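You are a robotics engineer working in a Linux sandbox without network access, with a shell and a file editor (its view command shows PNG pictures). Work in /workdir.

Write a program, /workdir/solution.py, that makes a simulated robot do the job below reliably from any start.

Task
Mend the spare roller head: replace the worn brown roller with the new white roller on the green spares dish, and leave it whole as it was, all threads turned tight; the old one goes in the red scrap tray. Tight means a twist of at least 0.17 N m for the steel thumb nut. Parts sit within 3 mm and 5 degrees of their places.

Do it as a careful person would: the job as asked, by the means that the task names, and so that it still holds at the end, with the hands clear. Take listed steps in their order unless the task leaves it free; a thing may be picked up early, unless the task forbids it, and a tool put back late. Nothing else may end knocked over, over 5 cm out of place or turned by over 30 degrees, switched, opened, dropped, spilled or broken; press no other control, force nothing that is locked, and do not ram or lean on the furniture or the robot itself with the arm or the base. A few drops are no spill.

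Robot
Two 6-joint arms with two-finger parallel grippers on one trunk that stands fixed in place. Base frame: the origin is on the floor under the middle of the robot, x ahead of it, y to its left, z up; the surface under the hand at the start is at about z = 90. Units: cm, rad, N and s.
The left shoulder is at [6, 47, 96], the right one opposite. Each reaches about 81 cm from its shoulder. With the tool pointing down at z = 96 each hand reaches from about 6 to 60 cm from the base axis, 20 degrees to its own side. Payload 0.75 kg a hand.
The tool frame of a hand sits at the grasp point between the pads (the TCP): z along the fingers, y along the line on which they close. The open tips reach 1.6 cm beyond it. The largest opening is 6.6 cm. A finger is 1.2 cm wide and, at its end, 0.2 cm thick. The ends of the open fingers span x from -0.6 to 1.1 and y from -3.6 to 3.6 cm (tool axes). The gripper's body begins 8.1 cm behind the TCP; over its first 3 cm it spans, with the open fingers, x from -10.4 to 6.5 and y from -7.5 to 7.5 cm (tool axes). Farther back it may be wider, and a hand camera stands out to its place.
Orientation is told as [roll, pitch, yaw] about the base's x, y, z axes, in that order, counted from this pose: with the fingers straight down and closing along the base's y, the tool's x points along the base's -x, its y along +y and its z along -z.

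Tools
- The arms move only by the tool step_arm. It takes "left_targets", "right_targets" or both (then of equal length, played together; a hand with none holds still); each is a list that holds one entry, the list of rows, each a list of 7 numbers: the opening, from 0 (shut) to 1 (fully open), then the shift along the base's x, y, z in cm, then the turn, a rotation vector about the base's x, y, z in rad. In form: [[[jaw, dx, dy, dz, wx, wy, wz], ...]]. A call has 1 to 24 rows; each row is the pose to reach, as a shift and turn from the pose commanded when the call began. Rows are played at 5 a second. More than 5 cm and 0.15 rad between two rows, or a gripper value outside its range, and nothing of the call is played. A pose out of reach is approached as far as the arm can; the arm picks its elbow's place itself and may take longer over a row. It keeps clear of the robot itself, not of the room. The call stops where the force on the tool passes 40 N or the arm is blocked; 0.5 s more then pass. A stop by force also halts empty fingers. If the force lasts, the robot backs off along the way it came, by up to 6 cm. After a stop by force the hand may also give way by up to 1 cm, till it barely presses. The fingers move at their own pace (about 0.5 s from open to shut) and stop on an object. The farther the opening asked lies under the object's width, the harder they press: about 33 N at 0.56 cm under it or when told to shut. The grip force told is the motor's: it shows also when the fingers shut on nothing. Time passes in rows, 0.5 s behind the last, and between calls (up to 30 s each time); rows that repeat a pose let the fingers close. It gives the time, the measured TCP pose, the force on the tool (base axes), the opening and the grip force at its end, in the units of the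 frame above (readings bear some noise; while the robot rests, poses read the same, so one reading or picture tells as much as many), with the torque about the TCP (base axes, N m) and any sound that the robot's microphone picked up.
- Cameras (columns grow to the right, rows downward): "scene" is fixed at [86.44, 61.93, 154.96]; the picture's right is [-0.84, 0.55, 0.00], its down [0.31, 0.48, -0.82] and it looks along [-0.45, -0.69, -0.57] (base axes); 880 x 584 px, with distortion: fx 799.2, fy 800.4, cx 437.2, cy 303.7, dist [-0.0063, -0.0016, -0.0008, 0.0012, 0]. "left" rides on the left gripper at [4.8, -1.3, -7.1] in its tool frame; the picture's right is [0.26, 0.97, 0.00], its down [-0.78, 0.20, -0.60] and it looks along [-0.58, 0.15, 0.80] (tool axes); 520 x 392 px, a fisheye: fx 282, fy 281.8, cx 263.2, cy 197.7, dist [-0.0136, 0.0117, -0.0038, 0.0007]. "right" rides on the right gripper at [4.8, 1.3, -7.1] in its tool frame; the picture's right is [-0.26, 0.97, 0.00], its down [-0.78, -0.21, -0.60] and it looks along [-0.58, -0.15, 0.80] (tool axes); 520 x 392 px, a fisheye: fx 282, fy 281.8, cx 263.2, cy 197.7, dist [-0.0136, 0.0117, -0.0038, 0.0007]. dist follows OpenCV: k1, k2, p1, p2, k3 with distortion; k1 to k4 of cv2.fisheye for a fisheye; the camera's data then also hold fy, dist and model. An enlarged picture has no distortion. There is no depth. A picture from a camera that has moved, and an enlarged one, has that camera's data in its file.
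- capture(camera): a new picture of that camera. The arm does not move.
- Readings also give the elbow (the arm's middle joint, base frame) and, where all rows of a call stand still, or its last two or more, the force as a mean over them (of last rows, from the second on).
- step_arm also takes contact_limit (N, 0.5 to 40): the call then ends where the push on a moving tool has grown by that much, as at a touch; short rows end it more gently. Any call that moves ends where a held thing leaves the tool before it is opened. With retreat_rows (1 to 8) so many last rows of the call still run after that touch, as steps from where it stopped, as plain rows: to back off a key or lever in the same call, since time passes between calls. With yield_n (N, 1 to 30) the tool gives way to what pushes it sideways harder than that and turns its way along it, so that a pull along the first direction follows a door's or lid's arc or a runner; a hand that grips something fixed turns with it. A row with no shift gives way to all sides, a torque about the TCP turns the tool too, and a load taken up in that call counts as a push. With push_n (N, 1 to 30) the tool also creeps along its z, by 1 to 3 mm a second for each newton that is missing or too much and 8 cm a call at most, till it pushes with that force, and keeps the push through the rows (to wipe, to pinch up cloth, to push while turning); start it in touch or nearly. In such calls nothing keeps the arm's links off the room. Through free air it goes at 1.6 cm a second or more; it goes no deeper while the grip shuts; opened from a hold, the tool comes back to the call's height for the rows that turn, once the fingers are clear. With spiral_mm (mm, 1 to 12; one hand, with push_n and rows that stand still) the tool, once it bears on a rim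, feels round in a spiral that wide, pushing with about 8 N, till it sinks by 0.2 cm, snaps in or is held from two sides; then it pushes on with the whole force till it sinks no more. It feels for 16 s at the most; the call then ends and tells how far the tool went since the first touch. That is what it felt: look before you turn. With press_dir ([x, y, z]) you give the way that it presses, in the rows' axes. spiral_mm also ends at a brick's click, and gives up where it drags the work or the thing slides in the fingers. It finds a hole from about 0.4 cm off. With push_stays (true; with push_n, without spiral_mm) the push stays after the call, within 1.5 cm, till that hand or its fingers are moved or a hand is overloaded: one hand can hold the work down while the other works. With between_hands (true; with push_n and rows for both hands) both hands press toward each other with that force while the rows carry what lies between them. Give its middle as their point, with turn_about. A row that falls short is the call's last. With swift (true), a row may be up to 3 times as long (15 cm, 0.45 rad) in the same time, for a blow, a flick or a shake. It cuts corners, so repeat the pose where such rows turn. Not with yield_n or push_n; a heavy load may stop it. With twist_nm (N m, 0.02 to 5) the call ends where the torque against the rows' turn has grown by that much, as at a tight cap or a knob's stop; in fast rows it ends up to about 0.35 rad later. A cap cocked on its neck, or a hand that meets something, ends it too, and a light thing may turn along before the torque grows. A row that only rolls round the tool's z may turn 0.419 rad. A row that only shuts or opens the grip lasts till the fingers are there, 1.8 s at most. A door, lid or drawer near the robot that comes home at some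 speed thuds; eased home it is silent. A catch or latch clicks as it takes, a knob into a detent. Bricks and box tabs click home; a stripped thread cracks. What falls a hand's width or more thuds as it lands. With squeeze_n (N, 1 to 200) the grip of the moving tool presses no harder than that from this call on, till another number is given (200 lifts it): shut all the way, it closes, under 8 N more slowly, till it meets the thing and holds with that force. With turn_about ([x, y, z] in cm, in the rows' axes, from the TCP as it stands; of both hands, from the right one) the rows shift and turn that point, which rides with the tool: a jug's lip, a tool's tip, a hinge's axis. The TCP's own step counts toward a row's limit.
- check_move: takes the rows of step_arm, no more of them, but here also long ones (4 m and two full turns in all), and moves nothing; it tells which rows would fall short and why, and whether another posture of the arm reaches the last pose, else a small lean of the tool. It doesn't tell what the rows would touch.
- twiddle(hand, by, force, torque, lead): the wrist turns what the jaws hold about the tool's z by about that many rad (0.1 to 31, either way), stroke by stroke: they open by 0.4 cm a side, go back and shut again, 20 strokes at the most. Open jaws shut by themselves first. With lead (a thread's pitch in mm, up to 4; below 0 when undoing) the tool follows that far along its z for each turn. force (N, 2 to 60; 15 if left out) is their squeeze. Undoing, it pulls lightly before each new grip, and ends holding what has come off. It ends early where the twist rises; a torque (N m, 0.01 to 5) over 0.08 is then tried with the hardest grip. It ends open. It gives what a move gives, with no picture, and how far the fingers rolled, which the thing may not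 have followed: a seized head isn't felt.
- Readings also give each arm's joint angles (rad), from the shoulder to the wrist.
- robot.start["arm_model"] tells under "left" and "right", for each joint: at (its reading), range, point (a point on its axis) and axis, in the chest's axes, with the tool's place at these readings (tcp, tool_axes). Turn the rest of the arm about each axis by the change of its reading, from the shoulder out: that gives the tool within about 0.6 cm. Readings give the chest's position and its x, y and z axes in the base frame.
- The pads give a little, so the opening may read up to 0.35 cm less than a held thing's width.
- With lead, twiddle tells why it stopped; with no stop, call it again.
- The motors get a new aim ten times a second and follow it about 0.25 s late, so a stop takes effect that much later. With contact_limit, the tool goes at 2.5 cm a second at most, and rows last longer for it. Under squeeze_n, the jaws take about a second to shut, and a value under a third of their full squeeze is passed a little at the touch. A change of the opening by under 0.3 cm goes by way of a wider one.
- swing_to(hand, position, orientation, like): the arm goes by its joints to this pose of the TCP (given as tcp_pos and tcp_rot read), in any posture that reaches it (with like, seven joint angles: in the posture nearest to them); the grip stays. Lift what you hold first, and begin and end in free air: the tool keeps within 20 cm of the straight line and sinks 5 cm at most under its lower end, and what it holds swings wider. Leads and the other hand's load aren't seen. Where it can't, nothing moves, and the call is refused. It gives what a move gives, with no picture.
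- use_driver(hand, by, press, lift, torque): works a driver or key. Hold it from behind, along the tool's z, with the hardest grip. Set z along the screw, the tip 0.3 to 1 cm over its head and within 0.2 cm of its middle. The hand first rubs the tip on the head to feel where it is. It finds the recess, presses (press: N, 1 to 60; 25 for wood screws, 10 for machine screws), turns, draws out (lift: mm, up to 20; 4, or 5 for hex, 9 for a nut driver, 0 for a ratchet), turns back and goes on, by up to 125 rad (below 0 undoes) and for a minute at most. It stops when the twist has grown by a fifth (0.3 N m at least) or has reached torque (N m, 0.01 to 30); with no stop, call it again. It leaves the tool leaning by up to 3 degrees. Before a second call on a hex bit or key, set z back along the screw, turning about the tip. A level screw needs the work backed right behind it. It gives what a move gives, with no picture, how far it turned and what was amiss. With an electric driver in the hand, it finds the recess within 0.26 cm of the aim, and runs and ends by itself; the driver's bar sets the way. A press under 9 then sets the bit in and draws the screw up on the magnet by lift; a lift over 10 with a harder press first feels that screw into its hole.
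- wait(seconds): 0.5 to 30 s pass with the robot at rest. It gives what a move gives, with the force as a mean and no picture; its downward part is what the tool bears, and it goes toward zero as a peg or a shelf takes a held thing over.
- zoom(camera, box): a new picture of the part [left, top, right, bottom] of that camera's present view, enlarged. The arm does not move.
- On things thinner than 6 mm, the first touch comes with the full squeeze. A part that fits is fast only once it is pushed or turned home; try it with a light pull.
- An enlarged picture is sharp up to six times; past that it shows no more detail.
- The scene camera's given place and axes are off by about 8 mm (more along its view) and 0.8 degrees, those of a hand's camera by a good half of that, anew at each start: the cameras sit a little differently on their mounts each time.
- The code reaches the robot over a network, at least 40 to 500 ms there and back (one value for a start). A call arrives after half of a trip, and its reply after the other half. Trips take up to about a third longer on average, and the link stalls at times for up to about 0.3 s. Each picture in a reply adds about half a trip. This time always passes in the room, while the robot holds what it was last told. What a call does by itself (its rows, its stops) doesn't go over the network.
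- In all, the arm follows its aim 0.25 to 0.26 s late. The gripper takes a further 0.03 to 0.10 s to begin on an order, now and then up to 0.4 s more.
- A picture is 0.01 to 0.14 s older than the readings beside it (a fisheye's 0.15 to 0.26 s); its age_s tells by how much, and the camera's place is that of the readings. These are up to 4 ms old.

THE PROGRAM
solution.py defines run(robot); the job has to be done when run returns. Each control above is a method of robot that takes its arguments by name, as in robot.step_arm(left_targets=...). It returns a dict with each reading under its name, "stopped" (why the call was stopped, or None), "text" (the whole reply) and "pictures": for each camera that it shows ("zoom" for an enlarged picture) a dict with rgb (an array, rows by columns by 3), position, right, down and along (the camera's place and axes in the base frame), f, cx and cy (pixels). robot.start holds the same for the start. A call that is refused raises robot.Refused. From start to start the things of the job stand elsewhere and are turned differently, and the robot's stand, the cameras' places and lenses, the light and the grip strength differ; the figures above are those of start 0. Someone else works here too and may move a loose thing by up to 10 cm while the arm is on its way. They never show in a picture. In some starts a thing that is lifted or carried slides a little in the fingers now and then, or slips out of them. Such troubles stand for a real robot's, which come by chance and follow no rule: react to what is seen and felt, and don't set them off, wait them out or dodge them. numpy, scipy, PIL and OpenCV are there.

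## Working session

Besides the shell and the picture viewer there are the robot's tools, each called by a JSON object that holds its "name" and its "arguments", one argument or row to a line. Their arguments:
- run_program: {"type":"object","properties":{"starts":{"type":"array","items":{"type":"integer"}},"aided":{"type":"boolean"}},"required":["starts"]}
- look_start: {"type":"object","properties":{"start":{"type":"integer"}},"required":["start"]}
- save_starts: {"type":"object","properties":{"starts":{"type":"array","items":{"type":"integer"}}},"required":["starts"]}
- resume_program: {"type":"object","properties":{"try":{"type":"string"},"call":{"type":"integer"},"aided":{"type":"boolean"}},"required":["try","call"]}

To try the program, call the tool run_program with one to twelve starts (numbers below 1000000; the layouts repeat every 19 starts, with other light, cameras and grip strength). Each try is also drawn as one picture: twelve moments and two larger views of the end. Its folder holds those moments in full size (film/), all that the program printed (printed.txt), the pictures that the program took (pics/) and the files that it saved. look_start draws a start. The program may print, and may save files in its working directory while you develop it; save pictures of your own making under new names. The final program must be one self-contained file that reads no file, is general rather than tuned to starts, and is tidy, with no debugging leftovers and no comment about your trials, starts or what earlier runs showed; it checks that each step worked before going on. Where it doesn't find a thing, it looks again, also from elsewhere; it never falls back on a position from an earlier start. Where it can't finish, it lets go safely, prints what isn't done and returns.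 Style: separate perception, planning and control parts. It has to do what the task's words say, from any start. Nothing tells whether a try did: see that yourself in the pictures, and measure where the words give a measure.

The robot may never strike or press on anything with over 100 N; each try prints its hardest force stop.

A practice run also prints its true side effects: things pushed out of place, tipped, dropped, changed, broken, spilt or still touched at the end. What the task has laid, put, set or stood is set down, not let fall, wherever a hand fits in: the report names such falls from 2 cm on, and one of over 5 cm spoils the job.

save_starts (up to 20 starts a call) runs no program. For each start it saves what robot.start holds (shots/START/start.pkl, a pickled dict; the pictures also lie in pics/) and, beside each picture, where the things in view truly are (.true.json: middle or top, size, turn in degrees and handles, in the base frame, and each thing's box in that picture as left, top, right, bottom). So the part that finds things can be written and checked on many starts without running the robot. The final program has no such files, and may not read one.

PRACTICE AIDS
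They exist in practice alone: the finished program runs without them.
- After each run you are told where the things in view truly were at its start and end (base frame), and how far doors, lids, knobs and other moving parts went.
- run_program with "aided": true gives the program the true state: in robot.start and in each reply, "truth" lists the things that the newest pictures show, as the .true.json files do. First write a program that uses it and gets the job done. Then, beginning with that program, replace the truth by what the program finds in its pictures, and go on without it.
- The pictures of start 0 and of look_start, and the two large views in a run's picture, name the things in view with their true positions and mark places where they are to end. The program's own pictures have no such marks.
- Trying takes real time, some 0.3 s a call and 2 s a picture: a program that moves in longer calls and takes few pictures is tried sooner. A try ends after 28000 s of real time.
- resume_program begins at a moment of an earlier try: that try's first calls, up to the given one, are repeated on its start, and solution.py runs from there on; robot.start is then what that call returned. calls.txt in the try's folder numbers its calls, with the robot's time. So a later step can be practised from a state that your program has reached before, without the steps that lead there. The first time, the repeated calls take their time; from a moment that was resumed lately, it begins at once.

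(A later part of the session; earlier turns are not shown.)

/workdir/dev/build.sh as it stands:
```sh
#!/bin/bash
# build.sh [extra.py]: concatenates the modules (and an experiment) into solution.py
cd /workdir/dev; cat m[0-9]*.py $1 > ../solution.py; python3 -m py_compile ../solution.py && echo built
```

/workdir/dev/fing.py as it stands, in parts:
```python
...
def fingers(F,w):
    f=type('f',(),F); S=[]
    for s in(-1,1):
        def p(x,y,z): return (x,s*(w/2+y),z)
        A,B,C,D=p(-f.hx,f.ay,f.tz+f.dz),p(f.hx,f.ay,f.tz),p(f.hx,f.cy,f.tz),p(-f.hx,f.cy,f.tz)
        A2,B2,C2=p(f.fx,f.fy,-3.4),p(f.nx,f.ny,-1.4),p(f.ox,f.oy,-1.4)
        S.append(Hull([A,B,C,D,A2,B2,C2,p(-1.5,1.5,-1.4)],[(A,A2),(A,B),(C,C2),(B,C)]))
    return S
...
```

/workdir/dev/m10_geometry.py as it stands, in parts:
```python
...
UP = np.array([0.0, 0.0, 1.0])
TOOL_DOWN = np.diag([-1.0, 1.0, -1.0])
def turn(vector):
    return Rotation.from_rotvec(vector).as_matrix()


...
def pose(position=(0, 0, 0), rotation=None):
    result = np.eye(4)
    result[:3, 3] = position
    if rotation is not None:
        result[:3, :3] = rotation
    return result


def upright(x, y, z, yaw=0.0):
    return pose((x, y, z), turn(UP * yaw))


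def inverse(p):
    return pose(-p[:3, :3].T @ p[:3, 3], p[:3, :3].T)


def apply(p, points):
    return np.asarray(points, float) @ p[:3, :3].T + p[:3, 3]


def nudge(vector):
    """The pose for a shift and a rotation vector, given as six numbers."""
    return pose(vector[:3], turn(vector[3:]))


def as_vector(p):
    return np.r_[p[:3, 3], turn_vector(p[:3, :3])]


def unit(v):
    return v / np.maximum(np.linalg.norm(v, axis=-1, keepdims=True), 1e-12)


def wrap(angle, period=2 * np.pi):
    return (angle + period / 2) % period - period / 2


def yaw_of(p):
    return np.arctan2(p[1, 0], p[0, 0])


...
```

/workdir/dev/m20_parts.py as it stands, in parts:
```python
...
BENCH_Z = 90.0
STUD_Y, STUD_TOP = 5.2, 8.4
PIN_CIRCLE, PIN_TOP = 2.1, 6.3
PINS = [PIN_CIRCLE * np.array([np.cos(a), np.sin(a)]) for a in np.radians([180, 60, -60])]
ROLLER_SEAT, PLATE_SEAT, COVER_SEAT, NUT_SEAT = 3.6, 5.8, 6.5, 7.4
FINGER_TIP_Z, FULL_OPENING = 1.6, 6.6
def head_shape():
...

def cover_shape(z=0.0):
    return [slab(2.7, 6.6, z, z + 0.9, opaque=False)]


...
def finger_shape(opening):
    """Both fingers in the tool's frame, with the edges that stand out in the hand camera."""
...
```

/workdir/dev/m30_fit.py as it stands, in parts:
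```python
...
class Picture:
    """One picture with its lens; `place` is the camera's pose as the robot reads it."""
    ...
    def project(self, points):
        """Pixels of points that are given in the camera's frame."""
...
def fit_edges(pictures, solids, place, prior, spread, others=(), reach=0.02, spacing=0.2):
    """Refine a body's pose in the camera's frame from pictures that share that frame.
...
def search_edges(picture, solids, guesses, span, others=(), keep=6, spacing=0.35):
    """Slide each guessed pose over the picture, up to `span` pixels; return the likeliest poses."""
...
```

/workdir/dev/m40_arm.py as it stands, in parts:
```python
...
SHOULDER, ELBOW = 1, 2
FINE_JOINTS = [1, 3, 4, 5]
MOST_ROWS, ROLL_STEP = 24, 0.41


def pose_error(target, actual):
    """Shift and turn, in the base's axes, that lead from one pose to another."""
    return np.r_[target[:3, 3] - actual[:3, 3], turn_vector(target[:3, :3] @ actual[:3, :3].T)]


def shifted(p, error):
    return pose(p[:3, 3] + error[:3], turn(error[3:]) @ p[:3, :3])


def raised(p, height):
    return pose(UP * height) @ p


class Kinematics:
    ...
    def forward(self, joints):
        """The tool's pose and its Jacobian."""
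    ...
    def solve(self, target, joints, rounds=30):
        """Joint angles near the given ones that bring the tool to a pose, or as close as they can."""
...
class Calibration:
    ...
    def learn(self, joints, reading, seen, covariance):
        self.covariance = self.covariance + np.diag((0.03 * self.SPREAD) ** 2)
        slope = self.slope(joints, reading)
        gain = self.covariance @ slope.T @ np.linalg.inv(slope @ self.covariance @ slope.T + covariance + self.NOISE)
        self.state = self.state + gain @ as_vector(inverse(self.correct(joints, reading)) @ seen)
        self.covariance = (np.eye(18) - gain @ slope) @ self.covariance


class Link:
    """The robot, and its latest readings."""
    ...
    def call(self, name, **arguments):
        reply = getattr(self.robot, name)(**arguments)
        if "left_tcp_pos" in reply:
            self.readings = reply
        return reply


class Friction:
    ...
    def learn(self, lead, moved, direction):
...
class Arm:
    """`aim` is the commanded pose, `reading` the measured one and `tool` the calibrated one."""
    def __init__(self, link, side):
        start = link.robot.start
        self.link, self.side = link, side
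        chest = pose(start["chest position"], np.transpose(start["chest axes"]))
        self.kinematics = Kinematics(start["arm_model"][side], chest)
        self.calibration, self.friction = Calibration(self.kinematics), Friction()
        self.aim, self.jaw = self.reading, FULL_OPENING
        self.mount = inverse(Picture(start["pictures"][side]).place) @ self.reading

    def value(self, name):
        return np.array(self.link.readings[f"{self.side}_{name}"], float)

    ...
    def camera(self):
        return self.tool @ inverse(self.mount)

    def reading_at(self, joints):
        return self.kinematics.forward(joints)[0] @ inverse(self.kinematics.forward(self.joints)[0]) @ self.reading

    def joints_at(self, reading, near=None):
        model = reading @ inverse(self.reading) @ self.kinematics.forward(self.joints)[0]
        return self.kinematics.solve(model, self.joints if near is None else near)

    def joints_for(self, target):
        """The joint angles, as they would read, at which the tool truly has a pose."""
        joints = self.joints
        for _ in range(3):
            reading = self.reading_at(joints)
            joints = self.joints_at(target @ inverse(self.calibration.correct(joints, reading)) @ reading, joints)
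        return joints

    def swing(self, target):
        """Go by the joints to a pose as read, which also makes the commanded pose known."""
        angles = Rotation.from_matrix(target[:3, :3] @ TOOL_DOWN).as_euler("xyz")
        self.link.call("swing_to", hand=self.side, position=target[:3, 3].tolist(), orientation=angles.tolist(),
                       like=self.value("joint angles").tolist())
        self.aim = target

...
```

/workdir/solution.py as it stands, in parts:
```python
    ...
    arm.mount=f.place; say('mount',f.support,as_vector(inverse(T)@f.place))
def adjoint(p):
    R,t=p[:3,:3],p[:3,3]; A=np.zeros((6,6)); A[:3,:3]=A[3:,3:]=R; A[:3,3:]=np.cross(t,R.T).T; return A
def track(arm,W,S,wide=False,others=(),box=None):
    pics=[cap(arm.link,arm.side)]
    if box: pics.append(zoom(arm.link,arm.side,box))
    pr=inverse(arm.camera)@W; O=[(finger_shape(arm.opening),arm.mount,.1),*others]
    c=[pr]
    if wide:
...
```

```bash
cd /workdir/dev
python3 - <<'E'
s=open('m40_arm.py').read()
a=s.index('    def swing(self')
s=s[:a]+'''    def capture(self):
        return Picture(self.link.call("capture", camera=self.side)["pictures"][self.side])

    def zoom(self, point, radius):
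        """An enlarged picture of a ball around a point, which is given in the camera's frame."""
        lens = self.lens
        half = np.clip(lens.focal[0] * radius / np.linalg.norm(point), 45, 150)
        middle = lens.project(np.asarray(point)).clip(half, np.array([lens.width, lens.height]) - half)
        box = [int(v) for v in (*(middle - half), *(middle + half))]
        return Picture(self.link.call("zoom", camera=self.side, box=box)["pictures"]["zoom"])

    def swing(self, target):
        """Go by the joints to a pose as read, which also makes the commanded pose known."""
        angles = Rotation.from_matrix(target[:3, :3] @ TOOL_DOWN).as_euler("xyz")
        self.link.call("swing_to", hand=self.side, position=target[:3, 3].tolist(), orientation=angles.tolist(),
                       like=self.value("joint angles").tolist())
        self.aim, self.aim_known = target, True

    def send(self, aims, jaws=None, **options):
        """Play commanded poses as rows; tell why the call was stopped, if it was."""
        jaws = [self.jaw] * len(aims) if jaws is None else jaws
        rows = [[min(jaw / FULL_OPENING, 1.0), *pose_error(aim, self.aim).tolist()] for jaw, aim in zip(jaws, aims)]
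        lead = pose_error(self.aim, self.reading)
        stopped = self.link.call("step_arm", **{f"{self.side}_targets": [rows]}, **options)["stopped"]
        self.aim, self.jaw = aims[-1], jaws[-1]
        if stopped:
            self.aim, self.aim_known = shifted(self.reading, lead), False
        return stopped

    def move(self, aims, jaws=None, **options):
        """Like `send`, for rows that nothing should stop."""
        stopped = self.send(aims, jaws, **options)
        if stopped:
            raise Setback(f"the {self.side} arm was {stopped}")

    def grip(self, squeeze=FULL_SQUEEZE):
        self.move([self.aim], [0.0], squeeze_n=squeeze)

    def release(self, opening):
        """Take the strain off the joints, then open."""
        rest = self.aim_for(np.zeros(6))
        self.send([rest] * 3, [self.jaw, self.jaw, opening])

    def travel(self, *targets, pace=3.5, free=True):
        """Go straight from pose to pose at `pace` cm a row; `free` tells that nothing is touched on the way."""
        aims, goal = [self.aim], self.joints
        for target in targets:
            before, goal = goal, self.joints_for(target, goal)
            course = pose_error(self.reading_at(goal), self.reading_at(before))
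            direction = np.tanh(np.linalg.lstsq(self.kinematics.forward(goal)[1], course, rcond=None)[0] / 0.008)
            start = aims[-1]
            step = pose_error(self.reading_at(goal + self.friction.lead(direction)), start)
            count = int(max(np.linalg.norm(step[:3]) / pace, np.linalg.norm(step[3:]) / 0.13)) + 1
            aims += [shifted(start, step * k / count) for k in [*range(1, count + 1), count]]
        for first in range(1, len(aims), MOST_ROWS):
            self.move(aims[first:first + MOST_ROWS])
        if free:
            self.friction.learn(self.joints_at(self.aim) - self.joints, self.joints - before, direction)

    def aim_for(self, change):
        """The command that turns the joints by small angles, and leaves the others in the middle of their play."""
        return self.reading_at(self.joints + change + self.friction.lead(np.tanh(change / 0.003)))

    def steer(self, change, free=True):
        before, start, end = self.joints, self.aim, self.aim_for(change)
        step = pose_error(end, start)
        count = int(max(np.linalg.norm(step[:3]) / 0.7, np.linalg.norm(step[3:]) / 0.1)) + 1
        # The robot ignores an aim that is very close to the last one; a slight roll makes it count.
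        self.move([shifted(start, step * k / count) for k in range(1, count)] + [end @ upright(0, 0, 0, 0.015), end])
        if free:
            self.friction.learn(self.joints_at(self.aim) - self.joints, self.joints - before, np.tanh(change / 0.003))

    def fine_change(self, shift, point=(0, 0, 0), yaw=0.0):
        """The turn of shoulder and wrist alone that shifts a point of the tool and yaws it."""
        tool, jacobian = self.kinematics.forward(self.joints)
        jacobian[:3] += np.cross(jacobian[3:].T, tool[:3, :3] @ point).T
        change = np.zeros(6)
        change[FINE_JOINTS] = np.linalg.solve(jacobian[np.ix_([0, 1, 2, 5], FINE_JOINTS)], [*shift, yaw])
        return change

    def correction(self, target, point):
        """The turn of the joints towards a pose. Small errors are left to shoulder and wrist: the rest stay stuck."""
        error = pose_error(target @ pose(point), self.tool @ pose(point))
        if np.linalg.norm(error[:2]) > 0.4 or np.linalg.norm(error[3:5]) > 0.025:
            return self.joints_for(target) - self.joints
        return self.fine_change(0.8 * error[:3] * (1, 1, abs(error[2]) > 0.07), point, error[5])

    def settle(self, target, point=(0, 0, 0), across=0.12, height=0.12, yaw=0.03, tries=5):
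        """Bring a point of the tool to where a pose puts it; return what is left of the distance."""
        for attempt in range(tries + 1):
            error = pose_error(target @ pose(point), self.tool @ pose(point))
            left = np.abs([np.linalg.norm(error[:2]), error[2], np.linalg.norm(error[3:5]), error[5]])
            if attempt == tries or (left < (across, height, 0.035, yaw)).all():
                return np.linalg.norm(error[:3])
            self.steer(self.correction(target, point))

    def press(self, point, depth):
        """Command a point of the tool down by `depth`; return how far it went."""
        before = apply(self.tool, point)[2]
        self.steer(self.fine_change(-UP * depth, point), free=False)
        return before - apply(self.tool, point)[2]

    def feel_around(self, point, goal, radius):
        """Press a point of the tool towards a goal below it while the wrist draws a spiral around that goal."""
        base = self.joints + self.friction.lead(np.eye(6)[SHOULDER])
        shift = goal - apply(self.tool, point)
        share = np.sqrt(np.arange(1, 17) / 16)
        turns = radius * share * np.exp(5j * np.pi * share)
        offsets = [0, 0, *turns, *(turns[-1] * (0.6j, -0.4, -0.2j, 0))]
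        shifts = [shift * (1, 1, 0.5)] + [shift + (np.real(z), np.imag(z), 0) for z in offsets]
        self.move([self.reading_at(base + self.fine_change(step, point)) for step in shifts])

    def rolled(self, start, angle, step=ROLL_STEP, point=(0, 0, 0)):
        """Aims that turn the tool about its z through one of its points, anticlockwise from above."""
        count = int(abs(angle) / step) + 1
        return [start @ pose(point) @ upright(0, 0, 0, -angle * k / count) @ inverse(pose(point))
                for k in range(1, count + 1)]
'''
s=s.replace('''    def joints_for(self, target):
        """The joint angles, as they would read, at which the tool truly has a pose."""
        joints = self.joints
''','''    def joints_for(self, target, near=None):
        """The joint angles, as they would read, at which the tool truly has a pose."""
        joints = self.joints if near is None else near
''')
s=s.replace('''        self.aim, self.jaw = self.reading, FULL_OPENING
        self.mount = inverse(Picture(start["pictures"][side]).place) @ self.reading
''','''        self.aim, self.aim_known, self.jaw = self.reading, False, FULL_OPENING
        self.lens = Picture(start["pictures"][side])
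        self.mount = inverse(self.lens.place) @ self.reading
''')
s=s.replace('''MOST_ROWS, ROLL_STEP = 24, 0.41
''','''MOST_ROWS, ROLL_STEP = 24, 0.41
FULL_SQUEEZE = 200


class Setback(Exception):
    """A step did not work as planned."""
''')
open('m40_arm.py','w').write(s)
E
cat > m50_plan.py <<'E'


# ======================================================================================
# Planning: what stands where, and how a hand gets to it
# ======================================================================================

SAFE_Z = BENCH_Z + 13.2
LEAST_ELBOW = 0.4


class Part:
    """A loose part. Fingertips grip it `grip_z` above its underside; `turn_period` is 0 if it is round."""

    def __init__(self, name, shape, radius, height, width, grip_z, seat, entry=None, turn_period=0.0, seated=True):
        self.name, self.shape, self.radius, self.height = name, shape, radius, height
        self.width, self.grip_z, self.turn_period = width, grip_z, turn_period
        self.seat, self.entry, self.seated = pose(seat), entry, seated
        self.place = None


class Scene:
    def __init__(self):
        self.head = self.tray = None
        self.head_touched = False
        self.nuts = [Part("thumb nut", nut_shape, 1.25, 1.6, 2.45, 0.4, (0, y, NUT_SEAT), STUD_TOP)
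                     for y in (STUD_Y, -STUD_Y)]
        self.cover = Part("cover", cover_shape, 7.1, 0.9, 5.4, 0.15, (0, 0, COVER_SEAT), STUD_TOP, np.pi)
        self.plate = Part("rotor plate", plate_shape, 2.9, 1.9, 1.6, 0.8, (0, 0, PLATE_SEAT), PIN_TOP, 2 * np.pi / 3)
        self.rollers = [Part("roller", roller_shape, 0.8, 2.2, 1.6, 0.8, (*pin, ROLLER_SEAT), PIN_TOP) for pin in PINS]
        self.new = Part("new roller", roller_shape, 0.8, 2.2, 1.6, 0.8, (0, 0, 0), PIN_TOP, seated=False)
        self.parts = [*self.nuts, self.cover, self.plate, *self.rollers, self.new]
        self.old = None

    def place_of(self, part):
        return self.head @ part.seat if part.seated else part.place

    def head_solids(self, without=None):
        return head_shape() + [solid for part in self.parts if part.seated and part is not without
                               for solid in part.shape(*part.seat[:3, 3])]


def bearing(arm, point):
    """The direction from an arm's shoulder to a point."""
    x, y = (point - arm.kinematics.shoulder)[:2]
    return np.arctan2(y, x)


def leaning(arm, target, lean):
    """A tool pose tipped about its origin, the fingers away from the shoulder."""
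    angle = bearing(arm, target[:3, 3])
    return shifted(target, np.r_[0, 0, 0, lean * np.sin(angle), -lean * np.cos(angle), 0])


def hand_pose(arm, point, yaw=None, lean=0.0, tool_point=(0, 0, 0)):
    """The fingers down with `tool_point` at `point`; without a yaw, the wrist is not rolled."""
    yaw = bearing(arm, point) if yaw is None else yaw
    return leaning(arm, pose(point, turn(UP * yaw) @ TOOL_DOWN), lean) @ inverse(pose(tool_point))


def lean_needed(arm, target, elbow=LEAST_ELBOW):
    """How much further a pose has to be tipped for the elbow to stay bent."""
    kinematics = arm.kinematics
    shoulder = apply(nudge(arm.calibration.state[6:12]), kinematics.shoulder)
    for lean in np.arange(0, 1.2, 0.005):
        wrist = apply(leaning(arm, target, lean), (0, 0, -kinematics.hand_length))
        if np.linalg.norm(wrist - shoulder) < kinematics.span * np.cos(elbow / 2):
            break
    return lean


def within_reach(arm, target, elbow=LEAST_ELBOW):
    return leaning(arm, target, lean_needed(arm, target, elbow))


def overhead(arm, target):
    """The pose above a pose at which the hand and its load clear all things."""
    return within_reach(arm, raised(target, max(SAFE_Z - target[2, 3], 0)))
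E
sed -i 's/^def cover_shape(z=0.0):/def cover_shape(x=0.0, y=0.0, z=0.0):/' m20_parts.py
cat > m60_job.py <<'E'


# ======================================================================================
# Control: one hand's work with the parts
# ======================================================================================

PAD_X = 0.3
NUT_PITCH, THREAD_LENGTH = 0.125, 0.6
WRIST_RANGE = 2.8
LIGHT_SQUEEZE = 14
TIGHTENING_TWIST, LEAST_TWIST = 0.27, 0.2


class Hand:
    """An arm with its camera; `grip` is the pose of the held part in the tool's frame."""

    def __init__(self, link, side, scene):
        self.arm, self.scene = Arm(link, side), scene
        self.load = self.grip = None

    # ---- looking ----

    def in_front(self, *also):
        """What may hide things from this hand's camera."""
        arm = self.arm
        load = [(self.load.shape(), arm.mount @ self.grip, 0.1)] if self.load else []
        return [(finger_shape(arm.opening), arm.mount, 0.1), *load, *also]

    def calibrate_mount(self):
        arm = self.arm
        picture = arm.zoom(np.array([0, 0, 10.0]), 6.0)
        fit = fit_fingers(picture, inverse(picture.place) @ arm.reading)
        say('mount',arm.side,fit.support)
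        if fit.support > 0.9:
            arm.mount = fit.place
        return fit.support > 0.9

    def sight_head(self):
        arm, scene = self.arm, self.scene
        guess = inverse(arm.camera) @ scene.head
        fit = fit_head(arm.capture(), scene.head_solids(), guess, apply(inverse(scene.head), arm.tool[:3, 3]),
                       self.in_front())
        if fit is None:
            raise Setback("the roller head is not where it was")
        e=pose_error(scene.head @ inverse(fit.place) @ arm.mount,arm.tool); say('   head sup %.2f'%fit.support,e[:3],np.degrees(e[3:]))
        if scene.head_touched:
            seen = arm.camera @ fit.place
            scene.head, scene.head_touched = upright(*seen[:2, 3], BENCH_Z, yaw_of(seen)), False
        tool_in_head = inverse(fit.place) @ arm.mount
        carry = adjoint(inverse(tool_in_head))
        arm.calibration.learn(arm.joints, arm.reading, scene.head @ tool_in_head, carry @ fit.covariance @ carry.T)

    def sight_part(self, part, doubt=1.0):
        arm = self.arm
        guess = inverse(arm.camera) @ part.place
        picture = arm.zoom(apply(guess, UP * part.height / 2), part.radius + 1.5 + doubt)
        head = (self.scene.head_solids(), inverse(arm.camera) @ self.scene.head, 0.1)
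        fit = fit_part(picture, part, guess, doubt, self.in_front(head))
        say('   part',part.name,'sup %.2f'%fit.support,fit.count,as_vector(inverse(guess)@fit.place))
        if fit.support < 0.4:
            raise Setback(f"the {part.name} is not where it was")
        seen = arm.camera @ fit.place
        part.place = upright(*seen[:3, 3], yaw_of(seen))

    def sight_load(self):
        arm, part = self.arm, self.load
        guess = arm.mount @ self.grip
        picture = arm.zoom(apply(guess, UP * part.height / 2), part.radius + 1.5)
        fit = fit_load(picture, part, guess, [(finger_shape(arm.opening), arm.mount, 0.08)])
        say('   load',part.name,'sup %.2f'%fit.support,fit.count,as_vector(inverse(guess)@fit.place),arm.opening)
        self.grip = inverse(arm.mount) @ fit.place

    # ---- moving ----

    def go(self, target):
        """Up, across and down."""
        arm = self.arm
        route = [overhead(arm, target), target] if target[2, 3] < SAFE_Z - 0.3 else [target]
        if np.linalg.norm((target - arm.tool)[:2, 3]) < 1.5:
            route = [target]
        elif arm.tool[2, 3] < SAFE_Z - 0.5:
            route.insert(0, overhead(arm, arm.tool))
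        if not arm.aim_known:
            arm.travel(within_reach(arm, raised(arm.tool, 2.0)), free=False)
            arm.swing(arm.aim)
        arm.travel(*route)

    def tool_for(self, place):
        """The tool's pose that puts the load at a place; a round part is turned as suits the arm."""
        if not self.load.turn_period:
            natural = hand_pose(self.arm, place[:3, 3]) @ self.grip
            place = upright(*place[:3, 3], yaw_of(natural))
        return place @ inverse(self.grip)

    def grasp_pose(self, part, lean):
        arm, place = self.arm, self.scene.place_of(part)
        point, yaw = apply(place, UP * part.grip_z), None
        if part is self.scene.cover:
            yaw = bearing(arm, point) + wrap(yaw_of(place) + np.pi / 2 - bearing(arm, point), np.pi)
        tool_point = (0.05 if part in self.scene.nuts else PAD_X, 0, FINGER_TIP_Z)
        return hand_pose(arm, point, yaw, lean, tool_point)

    def take(self, part, lean=0.0):
        arm, scene = self.arm, self.scene
        arm.jaw = min(part.width + 1.8, FULL_OPENING)
        self.go(within_reach(arm, raised(self.grasp_pose(part, lean), part.height + 1.0)))
        if part.seated:
            self.sight_head()
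        else:
            self.sight_part(part)
        target = self.grasp_pose(part, lean)
        arm.settle(raised(target, part.height + 0.5), across=0.3, height=0.8, tries=2)
        arm.travel(target, pace=1.0)
        say('   settle',arm.settle(target, (0, 0, FINGER_TIP_Z), across=0.15))
        arm.grip()
        say('   gripped',part.name,arm.opening,arm.value('grasp_force'))
        if abs(arm.opening - part.width + 0.1) > 0.3:
            arm.release(min(part.width + 1.8, FULL_OPENING))
            raise Setback(f"the fingers missed the {part.name}")
        self.lift(part, scene.place_of(part))

    def lift(self, part, place):
        arm, scene = self.arm, self.scene
        self.load, self.grip = part, inverse(arm.tool) @ place
        if part is scene.cover:
            self.grip[1, 3] = 0
        rise = BENCH_Z + part.entry + 0.8 - place[2, 3] if part.seated else 1.0
        scene.head_touched |= part.seated
        part.seated, part.place = False, None
        z=arm.tool[2,3]
        arm.travel(within_reach(arm, raised(arm.tool, rise), 0.3), pace=0.5, free=False)
        say('   lifted',arm.tool[2,3]-z,'of',rise,arm.value('contact_force'))
        self.sight_load()

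    def bear_down(self):
        """Lower the load until it stands on something."""
        for _ in range(6):
            went=self.arm.press(self.grip[:3, 3], 0.6); say('   went',went)
            if went < 0.3:
                return
        raise Setback(f"nothing bears the {self.load.name}")

    def let_go(self):
        arm, part = self.arm, self.load
        seen = arm.tool @ self.grip
        part.place = upright(*seen[:3, 3], yaw_of(seen))
        self.load = None
        arm.release(min(part.width + 1.2, FULL_OPENING))
        arm.travel(within_reach(arm, raised(arm.tool, part.height + 0.8)), pace=1.0)

    def set_down(self, place):
        self.go(within_reach(self.arm, self.tool_for(raised(place, 1.5))))
        self.arm.travel(self.tool_for(raised(place, 0.3)), pace=0.7)
        self.bear_down()
        self.let_go()

    def height_on_head(self):
        return apply(self.arm.tool, self.grip[:3, 3])[2] - BENCH_Z

    def slip_on(self):
        """Find the pins or studs with the load's holes."""
        arm, scene, part = self.arm, self.scene, self.load
        for attempt in range(12):
            if attempt % 3 == 0:
                above = raised(scene.head @ part.seat, part.entry + 1.2 - part.seat[2, 3])
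                self.go(within_reach(arm, self.tool_for(above), 0.3))
                self.sight_load()
                self.sight_head()
            entry = raised(scene.head @ part.seat, part.entry - part.seat[2, 3])
            point = self.grip[:3, 3]
            left=arm.settle(self.tool_for(raised(entry, 0.3)), point, across=0.08, height=0.15, yaw=0.008)
            a=as_vector(inverse(entry)@arm.tool@self.grip)
            arm.feel_around(point, entry[:3, 3] - UP * 0.4, 0.3 + 0.03 * attempt)
            say('   hover',a,'felt',as_vector(inverse(entry)@arm.tool@self.grip))
            scene.head_touched = True
            if self.height_on_head() < part.entry - 0.2:
                return
            arm.steer(arm.fine_change(UP * 0.3, point), free=False)
        raise Setback(f"the {part.name} does not go on")

    def fit_on(self):
        arm, part = self.arm, self.load
        self.slip_on()
        for _ in range(5):
            point, gap = self.grip[:3, 3], self.height_on_head() - part.seat[2, 3]
            say('   gap',gap,arm.value('contact_force'))
            if gap < 0.15:
                break
            arm.travel(raised(arm.tool, -min(gap, 1.0)), pace=0.4, free=False)
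            if self.height_on_head() - part.seat[2, 3] > max(gap - 0.4, 0.15):
                say('   stuck',self.height_on_head() - part.seat[2, 3])
                arm.feel_around(point, apply(arm.tool, point) - UP * 0.5, 0.35)
        self.bear_down()
        say('   gap',self.height_on_head() - part.seat[2, 3])
        self.let_go()
        part.seated = True

    # ---- thumb nuts ----

    def nut_lean(self, nut):
        top = apply(self.scene.head @ nut.seat, UP * (THREAD_LENGTH + nut.grip_z + FINGER_TIP_Z))
        return lean_needed(self.arm, hand_pose(self.arm, top))

    def nut_pose(self, nut, height):
        """The tool on the axis of a nut that stands `height` above its seat."""
        point = apply(self.scene.head @ nut.seat, UP * (height + nut.grip_z + 0.4))
        return hand_pose(self.arm, point, None, self.nut_lean(nut), (0, 0, FINGER_TIP_Z - 0.4))

    def reach_for_nut(self, nut, height):
        arm = self.arm
        arm.jaw = nut.width + 1.5
        self.go(within_reach(arm, raised(self.nut_pose(nut, height), 2.3)))
        self.sight_head()
        arm.travel(self.nut_pose(nut, height), pace=1.0)
        say('   settle',arm.settle(self.nut_pose(nut, height), (0, 0, FINGER_TIP_Z), across=0.15))
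        self.scene.head_touched = True

    def wind_back(self, target, wrist):
        """Open, and roll the wrist to an angle while the tool comes back onto the nut's axis."""
        arm = self.arm
        spun = target @ upright(0, 0, 0, yaw_of(inverse(target) @ arm.tool))
        rest, end = arm.aim_for(np.zeros(6)), arm.aim_for(arm.correction(spun, (0, 0, FINGER_TIP_Z)))
        aims = [rest, rest, end, *arm.rolled(end, wrist - arm.joints[5])]
        arm.move(aims, [arm.jaw] + [3.5] * (len(aims) - 1))
        spun = target @ upright(0, 0, 0, yaw_of(inverse(target) @ arm.tool))
        e=pose_error(spun@pose((0,0,1.6)),arm.tool@pose((0,0,1.6)))
        arm.settle(spun, (0, 0, FINGER_TIP_Z), across=0.2, height=0.22, yaw=1.0, tries=2)
        say('   back',e[:3],np.degrees(e[3:5]),arm.joints[2])

    def stroke(self, angle, pull, squeeze, **options):
        """Grip and roll the wrist, with a light pull or push along the stud."""
        arm = self.arm
        end = arm.aim_for(arm.fine_change(UP * pull))
        aims = [arm.aim, end, *arm.rolled(end, angle)]
        a=arm.tool
        s=arm.send(aims, [0.0] * len(aims), squeeze_n=squeeze, **options)
        say('   stroke',(arm.tool-a)[:3,3],arm.opening,arm.value('contact_force'),arm.value('torque'),s)
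        return s

    def unscrew(self, nut):
        arm, height = self.arm, 0.0
        say('lean',self.nut_lean(nut))
        self.reach_for_nut(nut, height)
        for count in range(12):
            self.wind_back(self.nut_pose(nut, height), -WRIST_RANGE)
            before = arm.tool[2, 3]
            if count == 0:
                self.stroke(0.8, 0.0, FULL_SQUEEZE)
            self.stroke(WRIST_RANGE - arm.joints[5], 0.6, LIGHT_SQUEEZE)
            rise = arm.tool[2, 3] - before
            if rise > 0.35:
                arm.grip()
                self.lift(nut, raised(self.scene.head @ nut.seat, height + rise))
                self.unwind()
                return
            height = min(height + NUT_PITCH * WRIST_RANGE / np.pi, THREAD_LENGTH)
        raise Setback("a thumb nut does not come off")

    def unwind(self):
        arm = self.arm
        target = arm.tool @ upright(0, 0, 0, arm.joints[5])
        arm.move(arm.rolled(arm.aim, -arm.joints[5]))

    def screw_on(self, nut):
        arm, height = self.arm, THREAD_LENGTH
        self.slip_on()
        say('   went',arm.press(self.grip[:3, 3], 0.4),self.height_on_head())
        self.load, nut.seated = None, True
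        self.stroke(-WRIST_RANGE - arm.joints[5], -0.3, LIGHT_SQUEEZE)
        for _ in range(10):
            self.wind_back(self.nut_pose(nut, height), WRIST_RANGE)
            if self.stroke(-2 * WRIST_RANGE, -0.3, LIGHT_SQUEEZE, twist_nm=0.12):
                break
            height = max(height - NUT_PITCH * WRIST_RANGE / np.pi, 0.0)
        arm.release(nut.width + 1.5)
        self.unwind()

    def tighten(self, nut):
        arm = self.arm
        for twist in (TIGHTENING_TWIST, TIGHTENING_TWIST, LEAST_TWIST, LEAST_TWIST):
            self.reach_for_nut(nut, 0.0)
            arm.grip()
            j=arm.joints[5]
            stopped = arm.send(arm.rolled(arm.aim, -0.8, 0.1), twist_nm=twist)
            say('   tighten',twist,arm.joints[5]-j,stopped,arm.value('torque'),arm.value('grasp_force'))
            arm.release(nut.width + 1.5)
            if stopped and "torque" in stopped:
                return
        raise Setback("a thumb nut does not get tight")
E
cat > m35_find.py <<'E'


def fit_fingers(picture, guess):
    """The tool's pose in its camera's frame, from the outline of the open fingers."""
    shape = finger_shape(FULL_OPENING)
    guesses = [pose(UP * depth) @ guess for depth in np.arange(-2.4, 2.5, 0.4)]
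    spread = (0.7, 0.7, 1.0, 0.007, 0.007, 0.007)
    return max((fit_edges([picture], shape, place, guess, spread, reach=0.03, spacing=0.08)
                for place in search_edges(picture, shape, guesses, 70, keep=5, spacing=0.15)),
               key=lambda fit: fit.support)


def fit_head(picture, solids, guess, pivot, others):
    """The head's pose near a guess; an error of the arm's reading turns the view about `pivot`."""
    spread = (2, 2, 2, 0.1, 0.1, 0.1)
    fit = fit_edges([picture], solids, guess, guess, spread, others)
    if fit.support < 0.45:
        turns = np.stack(np.meshgrid(*[(-0.06, 0, 0.06)] * 3), -1).reshape(-1, 3)
        guesses = [guess @ pose(pivot, turn(vector)) @ pose(-pivot) for vector in turns]
        fit = max([fit] + [fit_edges([picture], solids, place, guess, spread, others, reach=0.04)
                           for place in search_edges(picture, solids, guesses, 24, others, keep=4)],
                  key=lambda fit: fit.support)
    return fit if fit.support > 0.33 else None


def fit_part(picture, part, guess, doubt, others):
    """The pose of a part that stands within about `doubt` of a guess."""
    shape, yaw = part.shape(), 0.2 if part.turn_period else 1e-3
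    guesses = [guess @ upright(0, 0, 0, angle) for angle in ((-0.1, 0, 0.1) if part.turn_period else (0,))]
    span = int(picture.focal[0] * doubt / np.linalg.norm(guess[:3, 3]))
    places = [guess] + search_edges(picture, shape, guesses, span, others, keep=2, spacing=0.1)
    return max((fit_edges([picture], shape, place, guess, (doubt, doubt, 0.3, 0.005, 0.005, yaw), others,
                          spacing=0.08) for place in places), key=lambda fit: fit.support)


def fit_load(picture, part, guess, others):
    """The pose of a part between the fingers."""
    spread = (0.3, 0.3, 0.2, 0.03, 0.03, 0.05 if part.turn_period else 1e-3)
    return fit_edges([picture], part.shape(), guess, guess, spread, others, reach=0.04, spacing=0.08)
E
cat >> m10_geometry.py <<'E'
E
python3 - <<'E'
s=open('/workdir/dev/m10_geometry.py').read()
s=s.replace('''def unit(v):''','''def adjoint(p):
    """The matrix that carries a small shift and turn from a pose's own frame to its parent's."""
    rotation = p[:3, :3]
    return np.block([[rotation, np.cross(p[:3, 3], rotation.T).T], [np.zeros((3, 3)), rotation]])


def unit(v):''')
open('/workdir/dev/m10_geometry.py','w').write(s)
E
cp x_common.py old_common.txt
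cat > x_common.py <<'E'

import pickle,time,traceback
LOG=open('log.txt','w'); np.set_printoptions(precision=3,suppress=True,linewidth=200)
T0=time.time()
def say(*a): print(*a,file=LOG,flush=True)
def truth(r,name): return [t for t in r.get('truth',[]) if t['name']==name and 'centre' in t]
def down(p,yaw=0,lean=0): return pose(p,turn(UP*yaw)@turn([0,-lean,0])@TOOL_DOWN)
def extra(r): return [l for l in r['text'].split('\n') if not l.startswith(('left','right','chest','time'))]
def szoom(link,p,hw=50):
    sc=Picture(link.robot.start['pictures']['scene']); u,v=sc.project(apply(inverse(sc.place),p)); link.call('zoom',camera='scene',box=[int(b) for b in (u-hw,v-hw,u+hw,v+hw)])
_call=Link.call
TRUE={}
def _counted(self,name,**a):
    self.n=getattr(self,'n',0)+1
    r=_call(self,name,**a)
    for t in r.get('truth',[]):
        if 'centre' in t and any(k in t['name'] for k in('roller','nut','cover','plate','tray')): TRUE.setdefault(self.n,[]).append(t)
    if 'sound' in r.get('text','') or 'heard' in r.get('text',''): say('   SOUND',extra(r))
    return r
Link.call=_counted
def tr(*names):
    if TRUE:
        n=max(TRUE); say('   truth#%d'%n,[(t['name'].split()[-1],t['centre'],t['yaw'],t['tilt']) for t in TRUE[n] if any(k in t['name'] for k in names)])
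class _P(pickle.Pickler):
    def persistent_id(self,o):
        if callable(o) and getattr(o,'__module__',0)==__name__ and globals().get(getattr(o,'__name__',''),0) is o: return 'C'+o.__name__
        if o is ROBOT[0]: return 'R'
class _U(pickle.Unpickler):
    def persistent_load(self,p): return ROBOT[0] if p=='R' else globals()[p[1:]]
ROBOT=[None]
def checkpoint(link,name,obj):
    ROBOT[0]=link.robot; r=link.readings
    link.readings={k:v for k,v in r.items() if k!='pictures'}
    with open('ck_%s.pkl'%name,'wb') as f: _P(f).dump(obj)
    say('CHECKPOINT',name,'call',link.n,'t',r['time_s'],'real %.0f'%(time.time()-T0))
def restore(robot,path):
    ROBOT[0]=robot
    return _U(open('/workdir/runs/'+path,'rb')).load()
E
cat > x8.py <<'E'
RESUME=None
def run(robot):
    if RESUME:
        link,scene,L,R,first=restore(robot,RESUME); link.readings=robot.start
    else:
        link=Link(robot); scene=Scene(); L=Hand(link,'left',scene); R=Hand(link,'right',scene); first=0
        H=truth(robot.start,'spare roller head')[0]['centre']; scene.head=W=upright(H[0],H[1],90)
        N=[t['centre'] for t in truth(robot.start,'white roller') if t['centre'][2]<93][0]; scene.new.place=upright(N[0],N[1],90)
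        scene.old=scene.rollers[0]; scene.new.seat=scene.old.seat
        R.arm.swing(down([28,-35,115])); L.arm.swing(down(apply(W,[-3,18,11])))
        L.calibrate_mount()
        L.arm.travel(down(apply(W,[-4,2,15]),-.5)); L.sight_head()
    W=scene.head; A,B=scene.nuts
    def spot(x,y): return upright(*apply(W,[x,y,0]))
    def off(p,x,y): L.take(p); L.set_down(spot(x,y))
    def nut_off(n,x,y): L.unscrew(n); L.set_down(spot(x,y))
    def on(p):
        pl=p.place; L.take(p,lean_needed(L.arm,hand_pose(L.arm,pl[:3,3]+UP*3.5))); L.fit_on()
    def nut_on(n): L.take(n,L.nut_lean(n)); L.screw_on(n)
    steps=[lambda:nut_off(A,-4,12),lambda:nut_off(B,3,12),lambda:off(scene.cover,5,24),lambda:off(scene.plate,-4,19),lambda:off(scene.old,-4,26),
           lambda:on(scene.new),lambda:on(scene.plate),lambda:on(scene.cover),lambda:nut_on(B),lambda:L.tighten(B),lambda:nut_on(A),lambda:L.tighten(A)]
    for i in range(first,len(steps)):
        try: steps[i]()
        except Setback as e: say('SETBACK',e); return
        except Exception: say(traceback.format_exc()); return
        link.call('capture',camera='scene'); tr('nut','head','plate','roller')
        checkpoint(link,str(i+1),(link,scene,L,R,i+1))
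    L.go(down(apply(W,[-4,2,18]),-.5))
E
./build.sh "x_common.py x8.py"
```

```text
built
```

{"name": "run_program", "arguments": {
  "starts": [6,4],
  "aided": true
}}

```text
start 6: the program ran to its end; ended at 118 s after 54 calls; force stops 1, the hardest at 40 N; side effects: ph base was pushed out of place; ph cover is still touched; ph nut2 is still touched; picture: runs/019_start6/film.png
truly, at the start (base frame, cm): white roller middle [53.4, 11.9, 91.1], turned 167.0 degrees; white roller middle [44.1, 8.2, 94.7], turned -90.0 degrees; white roller middle [44.1, 11.8, 94.7], turned -90.0 degrees; black rotor plate middle [43.0, 10.0, 96.8], turned -90.0 degrees; clear head cover middle [43.0, 10.0, 97.0], turned -90.0 degrees; steel thumb nut middle [43.0, 15.2, 98.2], turned -90.0 degrees; steel thumb nut middle [43.0, 4.8, 98.2], turned -90.0 degrees; worn brown roller middle [40.9, 10.0, 94.7], turned -90.0 degrees; red scrap tray top [49.3, -10.1, 90.4], turned -101.0 degrees; green spares dish middle [39.6, -6.2, 90.4], turned -84.0 degrees; spare roller head middle [43.0, 10.0, 94.2], turned -90.0 degrees; red scrap tray middle [49.3, -10.1, 91.2], turned -101.0 degrees; pump plug middle [55.7, -37.7, 107.0], turned -90.0 degrees
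truly, at the end (base frame, cm): white roller middle [53.4, 11.9, 91.1], turned 167.0 degrees; white roller middle [45.6, 24.0, 94.7], turned -74.0 degrees; white roller middle [44.6, 27.5, 94.7], turned -74.0 degrees; black rotor plate middle [44.1, 25.5, 96.8], turned -74.0 degrees; clear head cover middle [44.1, 25.5, 97.0], turned -74.0 degrees; steel thumb nut middle [36.8, 31.3, 90.8], turned -111.0 degrees; steel thumb nut middle [45.5, 20.4, 98.4], turned 72.0 degrees; worn brown roller middle [42.0, 24.9, 94.7], turned -74.0 degrees; red scrap tray top [49.3, -10.1, 90.4], turned -101.0 degrees; spare roller head middle [44.1, 25.4, 94.2], turned -74.0 degrees; pump plug middle [55.7, -37.7, 107.0], turned -90.0 degrees; green spares dish middle [39.6, -6.2, 90.4], turned -84.0 degrees; laptop memory module middle [68.6, 4.3, 90.5], turned 72.0 degrees; memory module middle [70.1, 6.0, 90.2], turned -99.0 degrees; flow cell middle [76.8, 22.2, 94.3], turned -112.0 degrees; memory module middle [73.3, 8.7, 90.1], turned -99.0 degrees

start 4: the program ran to its end; ended at 112 s after 53 calls; force stops 1, the hardest at 55 N; side effects: ph base was pushed out of place; ph cover is still touched; ph nut2 is still touched; picture: runs/019_start4/film.png
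truly, at the start (base frame, cm): white roller middle [49.3, 10.4, 91.1], turned 84.0 degrees; black rotor plate middle [38.0, 5.0, 96.8], turned -90.0 degrees; clear head cover middle [38.0, 5.0, 97.0], turned -90.0 degrees; steel thumb nut middle [38.0, 10.2, 98.2], turned -90.0 degrees; steel thumb nut middle [38.0, -0.2, 98.2], turned -90.0 degrees; worn brown roller middle [35.9, 5.0, 94.7], turned -90.0 degrees; red scrap tray top [37.4, -17.9, 90.4], turned -90.0 degrees; green spares dish middle [37.0, -7.7, 90.4], turned -101.0 degrees; spare roller head middle [38.0, 5.0, 94.2], turned -90.0 degrees; red scrap tray middle [37.4, -17.9, 91.2], turned -90.0 degrees; pump plug middle [50.7, -42.7, 107.0], turned -90.0 degrees; laptop memory module middle [63.6, -0.7, 90.5], turned 72.0 degrees; memory module middle [65.1, 1.0, 90.2], turned -99.0 degrees
truly, at the end (base frame, cm): white roller middle [49.3, 10.4, 91.1], turned 84.0 degrees; white roller middle [40.8, 19.4, 94.7], turned -84.0 degrees; black rotor plate middle [39.5, 21.1, 96.8], turned -83.0 degrees; clear head cover middle [39.4, 21.1, 97.0], turned -84.0 degrees; steel thumb nut middle [34.2, 28.6, 90.8], turned -153.0 degrees; steel thumb nut middle [40.1, 15.8, 98.3], turned 93.0 degrees; worn brown roller middle [37.4, 20.8, 94.7], turned -84.0 degrees; red scrap tray top [37.4, -17.9, 90.4], turned -90.0 degrees; spare roller head middle [39.5, 21.0, 94.2], turned -84.0 degrees; pump plug middle [50.7, -42.7, 107.0], turned -90.0 degrees; green spares dish middle [37.0, -7.7, 90.4], turned -101.0 degrees; laptop memory module middle [63.6, -0.7, 90.5], turned 72.0 degrees; memory module middle [65.1, 1.0, 90.2], turned -99.0 degrees; red scrap tray middle [37.4, -17.9, 91.2], turned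 -90.0 degrees; flow cell middle [71.8, 17.2, 94.3], turned -112.0 degrees; memory module middle [68.3, 3.6, 90.1], turned -99.0 degrees
```

```bash
cd /workdir; ls runs | tail -2; cat runs/019_start6/log.txt | grep -v truth | cut -c1-170
```

```text
019_start4
019_start6
mount left 0.9924747752316141
   head sup 0.54 [0.094 0.059 0.049] [ 0.893  0.237 -0.932]
lean 0.0
   head sup 0.54 [ 0.095  0.065 -0.042] [ 0.291  0.055 -0.306]
   settle 0.09854441646264644
   back [-0.079  0.011 -0.19 ] [ 0.31 -0.54] 1.138
   stroke [0.063 0.039 0.02 ] 2.34 [-5.7  5.3 -5. ] [-0.13 -0.13 -0.05] None
   stroke [-0.061 -0.143  0.11 ] 2.35 [ 1.7 -2.8 -6.4] [-0.04 -0.2  -0.04] None
   back [-0.04   0.025  0.008] [-0.249 -0.879] 1.127
   stroke [ 0.002 -0.064  0.159] 2.39 [ 3.6 -2.5 -1.8] [ 0.03 -0.01 -0.09] None
   back [-0.084  0.03  -0.23 ] [-0.134 -0.74 ] 1.117
   stroke [ 0.043 -0.024  0.05 ] 2.4 [-0.5 -0.6 -9.8] [-0.07 -0.06 -0.07] None
   back [-0.043  0.032 -0.18 ] [-0.347 -1.143] 1.107
   stroke [-0.008 -0.014  0.15 ] 2.36 [ 3.  -2.6 -3.4] [ 0.05  0.06 -0.08] None
   back [-0.212  0.075  0.061] [-0.657 -1.152] 1.094
   stroke [0.012 0.047 0.189] 2.41 [-1.4  0.1 -6.1] [-0.05 -0.04 -0.08] None
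   back [-0.05   0.048 -0.006] [-0.195  0.09 ] 1.129
   stroke [-0.008  0.026  0.12 ] 2.46 [-2.7  1.7 -8.6] [-0.01 -0.06 -0.05] None
   back [-0.214  0.167 -0.15 ] [0.071 0.286] 1.11
   stroke [ 0.053 -0.055  0.397] 2.39 [ 2.1 -1.7  0.2] [ 0.07  0.1  -0.01] None
   lifted 1.0471656736488626 of 0.8027946730444881 [-4.1  4.  -2.6]
   load thumb nut sup 0.63 147 [ 0.134 -0.127 -0.028 -0.039 -0.004 -0.   ] 2.32
   went 0.37763353324329785
   went 0.00942653557294193
CHECKPOINT 1 call 39 t 86.3 real 247
lean 0.08
   head sup 0.49 [0.03  0.025 0.075] [-0.428 -0.001 -0.068]
   settle 0.06429937615319822
   back [ 0.014 -0.035 -0.22 ] [-0.033 -0.106] 0.642
   stroke [-0.048 -0.08   0.02 ] 2.41 [ 0.7 -1.  -2.4] [ 0.46  0.06 -0.04] None
   stroke [0.042 0.053 0.31 ] 2.4 [-3.3  3.8 -8.4] [-0.09 -0.02 -0.01] None
   back [-0.058 -0.053 -0.02 ] [-0.331 -0.077] 0.63
   stroke [-0.058 -0.115  0.387] 2.42 [ 7.6 -6.5  2. ] [ 0.13  0.05 -0.07] None
   lifted 0.02472237792277099 of 1.3013749685281937 [ -6.9   7.9 -13.8]
   load thumb nut sup 0.54 161 [ 0.058 -0.156 -0.148  0.01  -0.004 -0.   ] 2.42
SETBACK the left arm was stopped in row 13 (left hand): the force on the tool passed its limit at 40 N (the readings are from after the stop); the commanded pose is now t
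```

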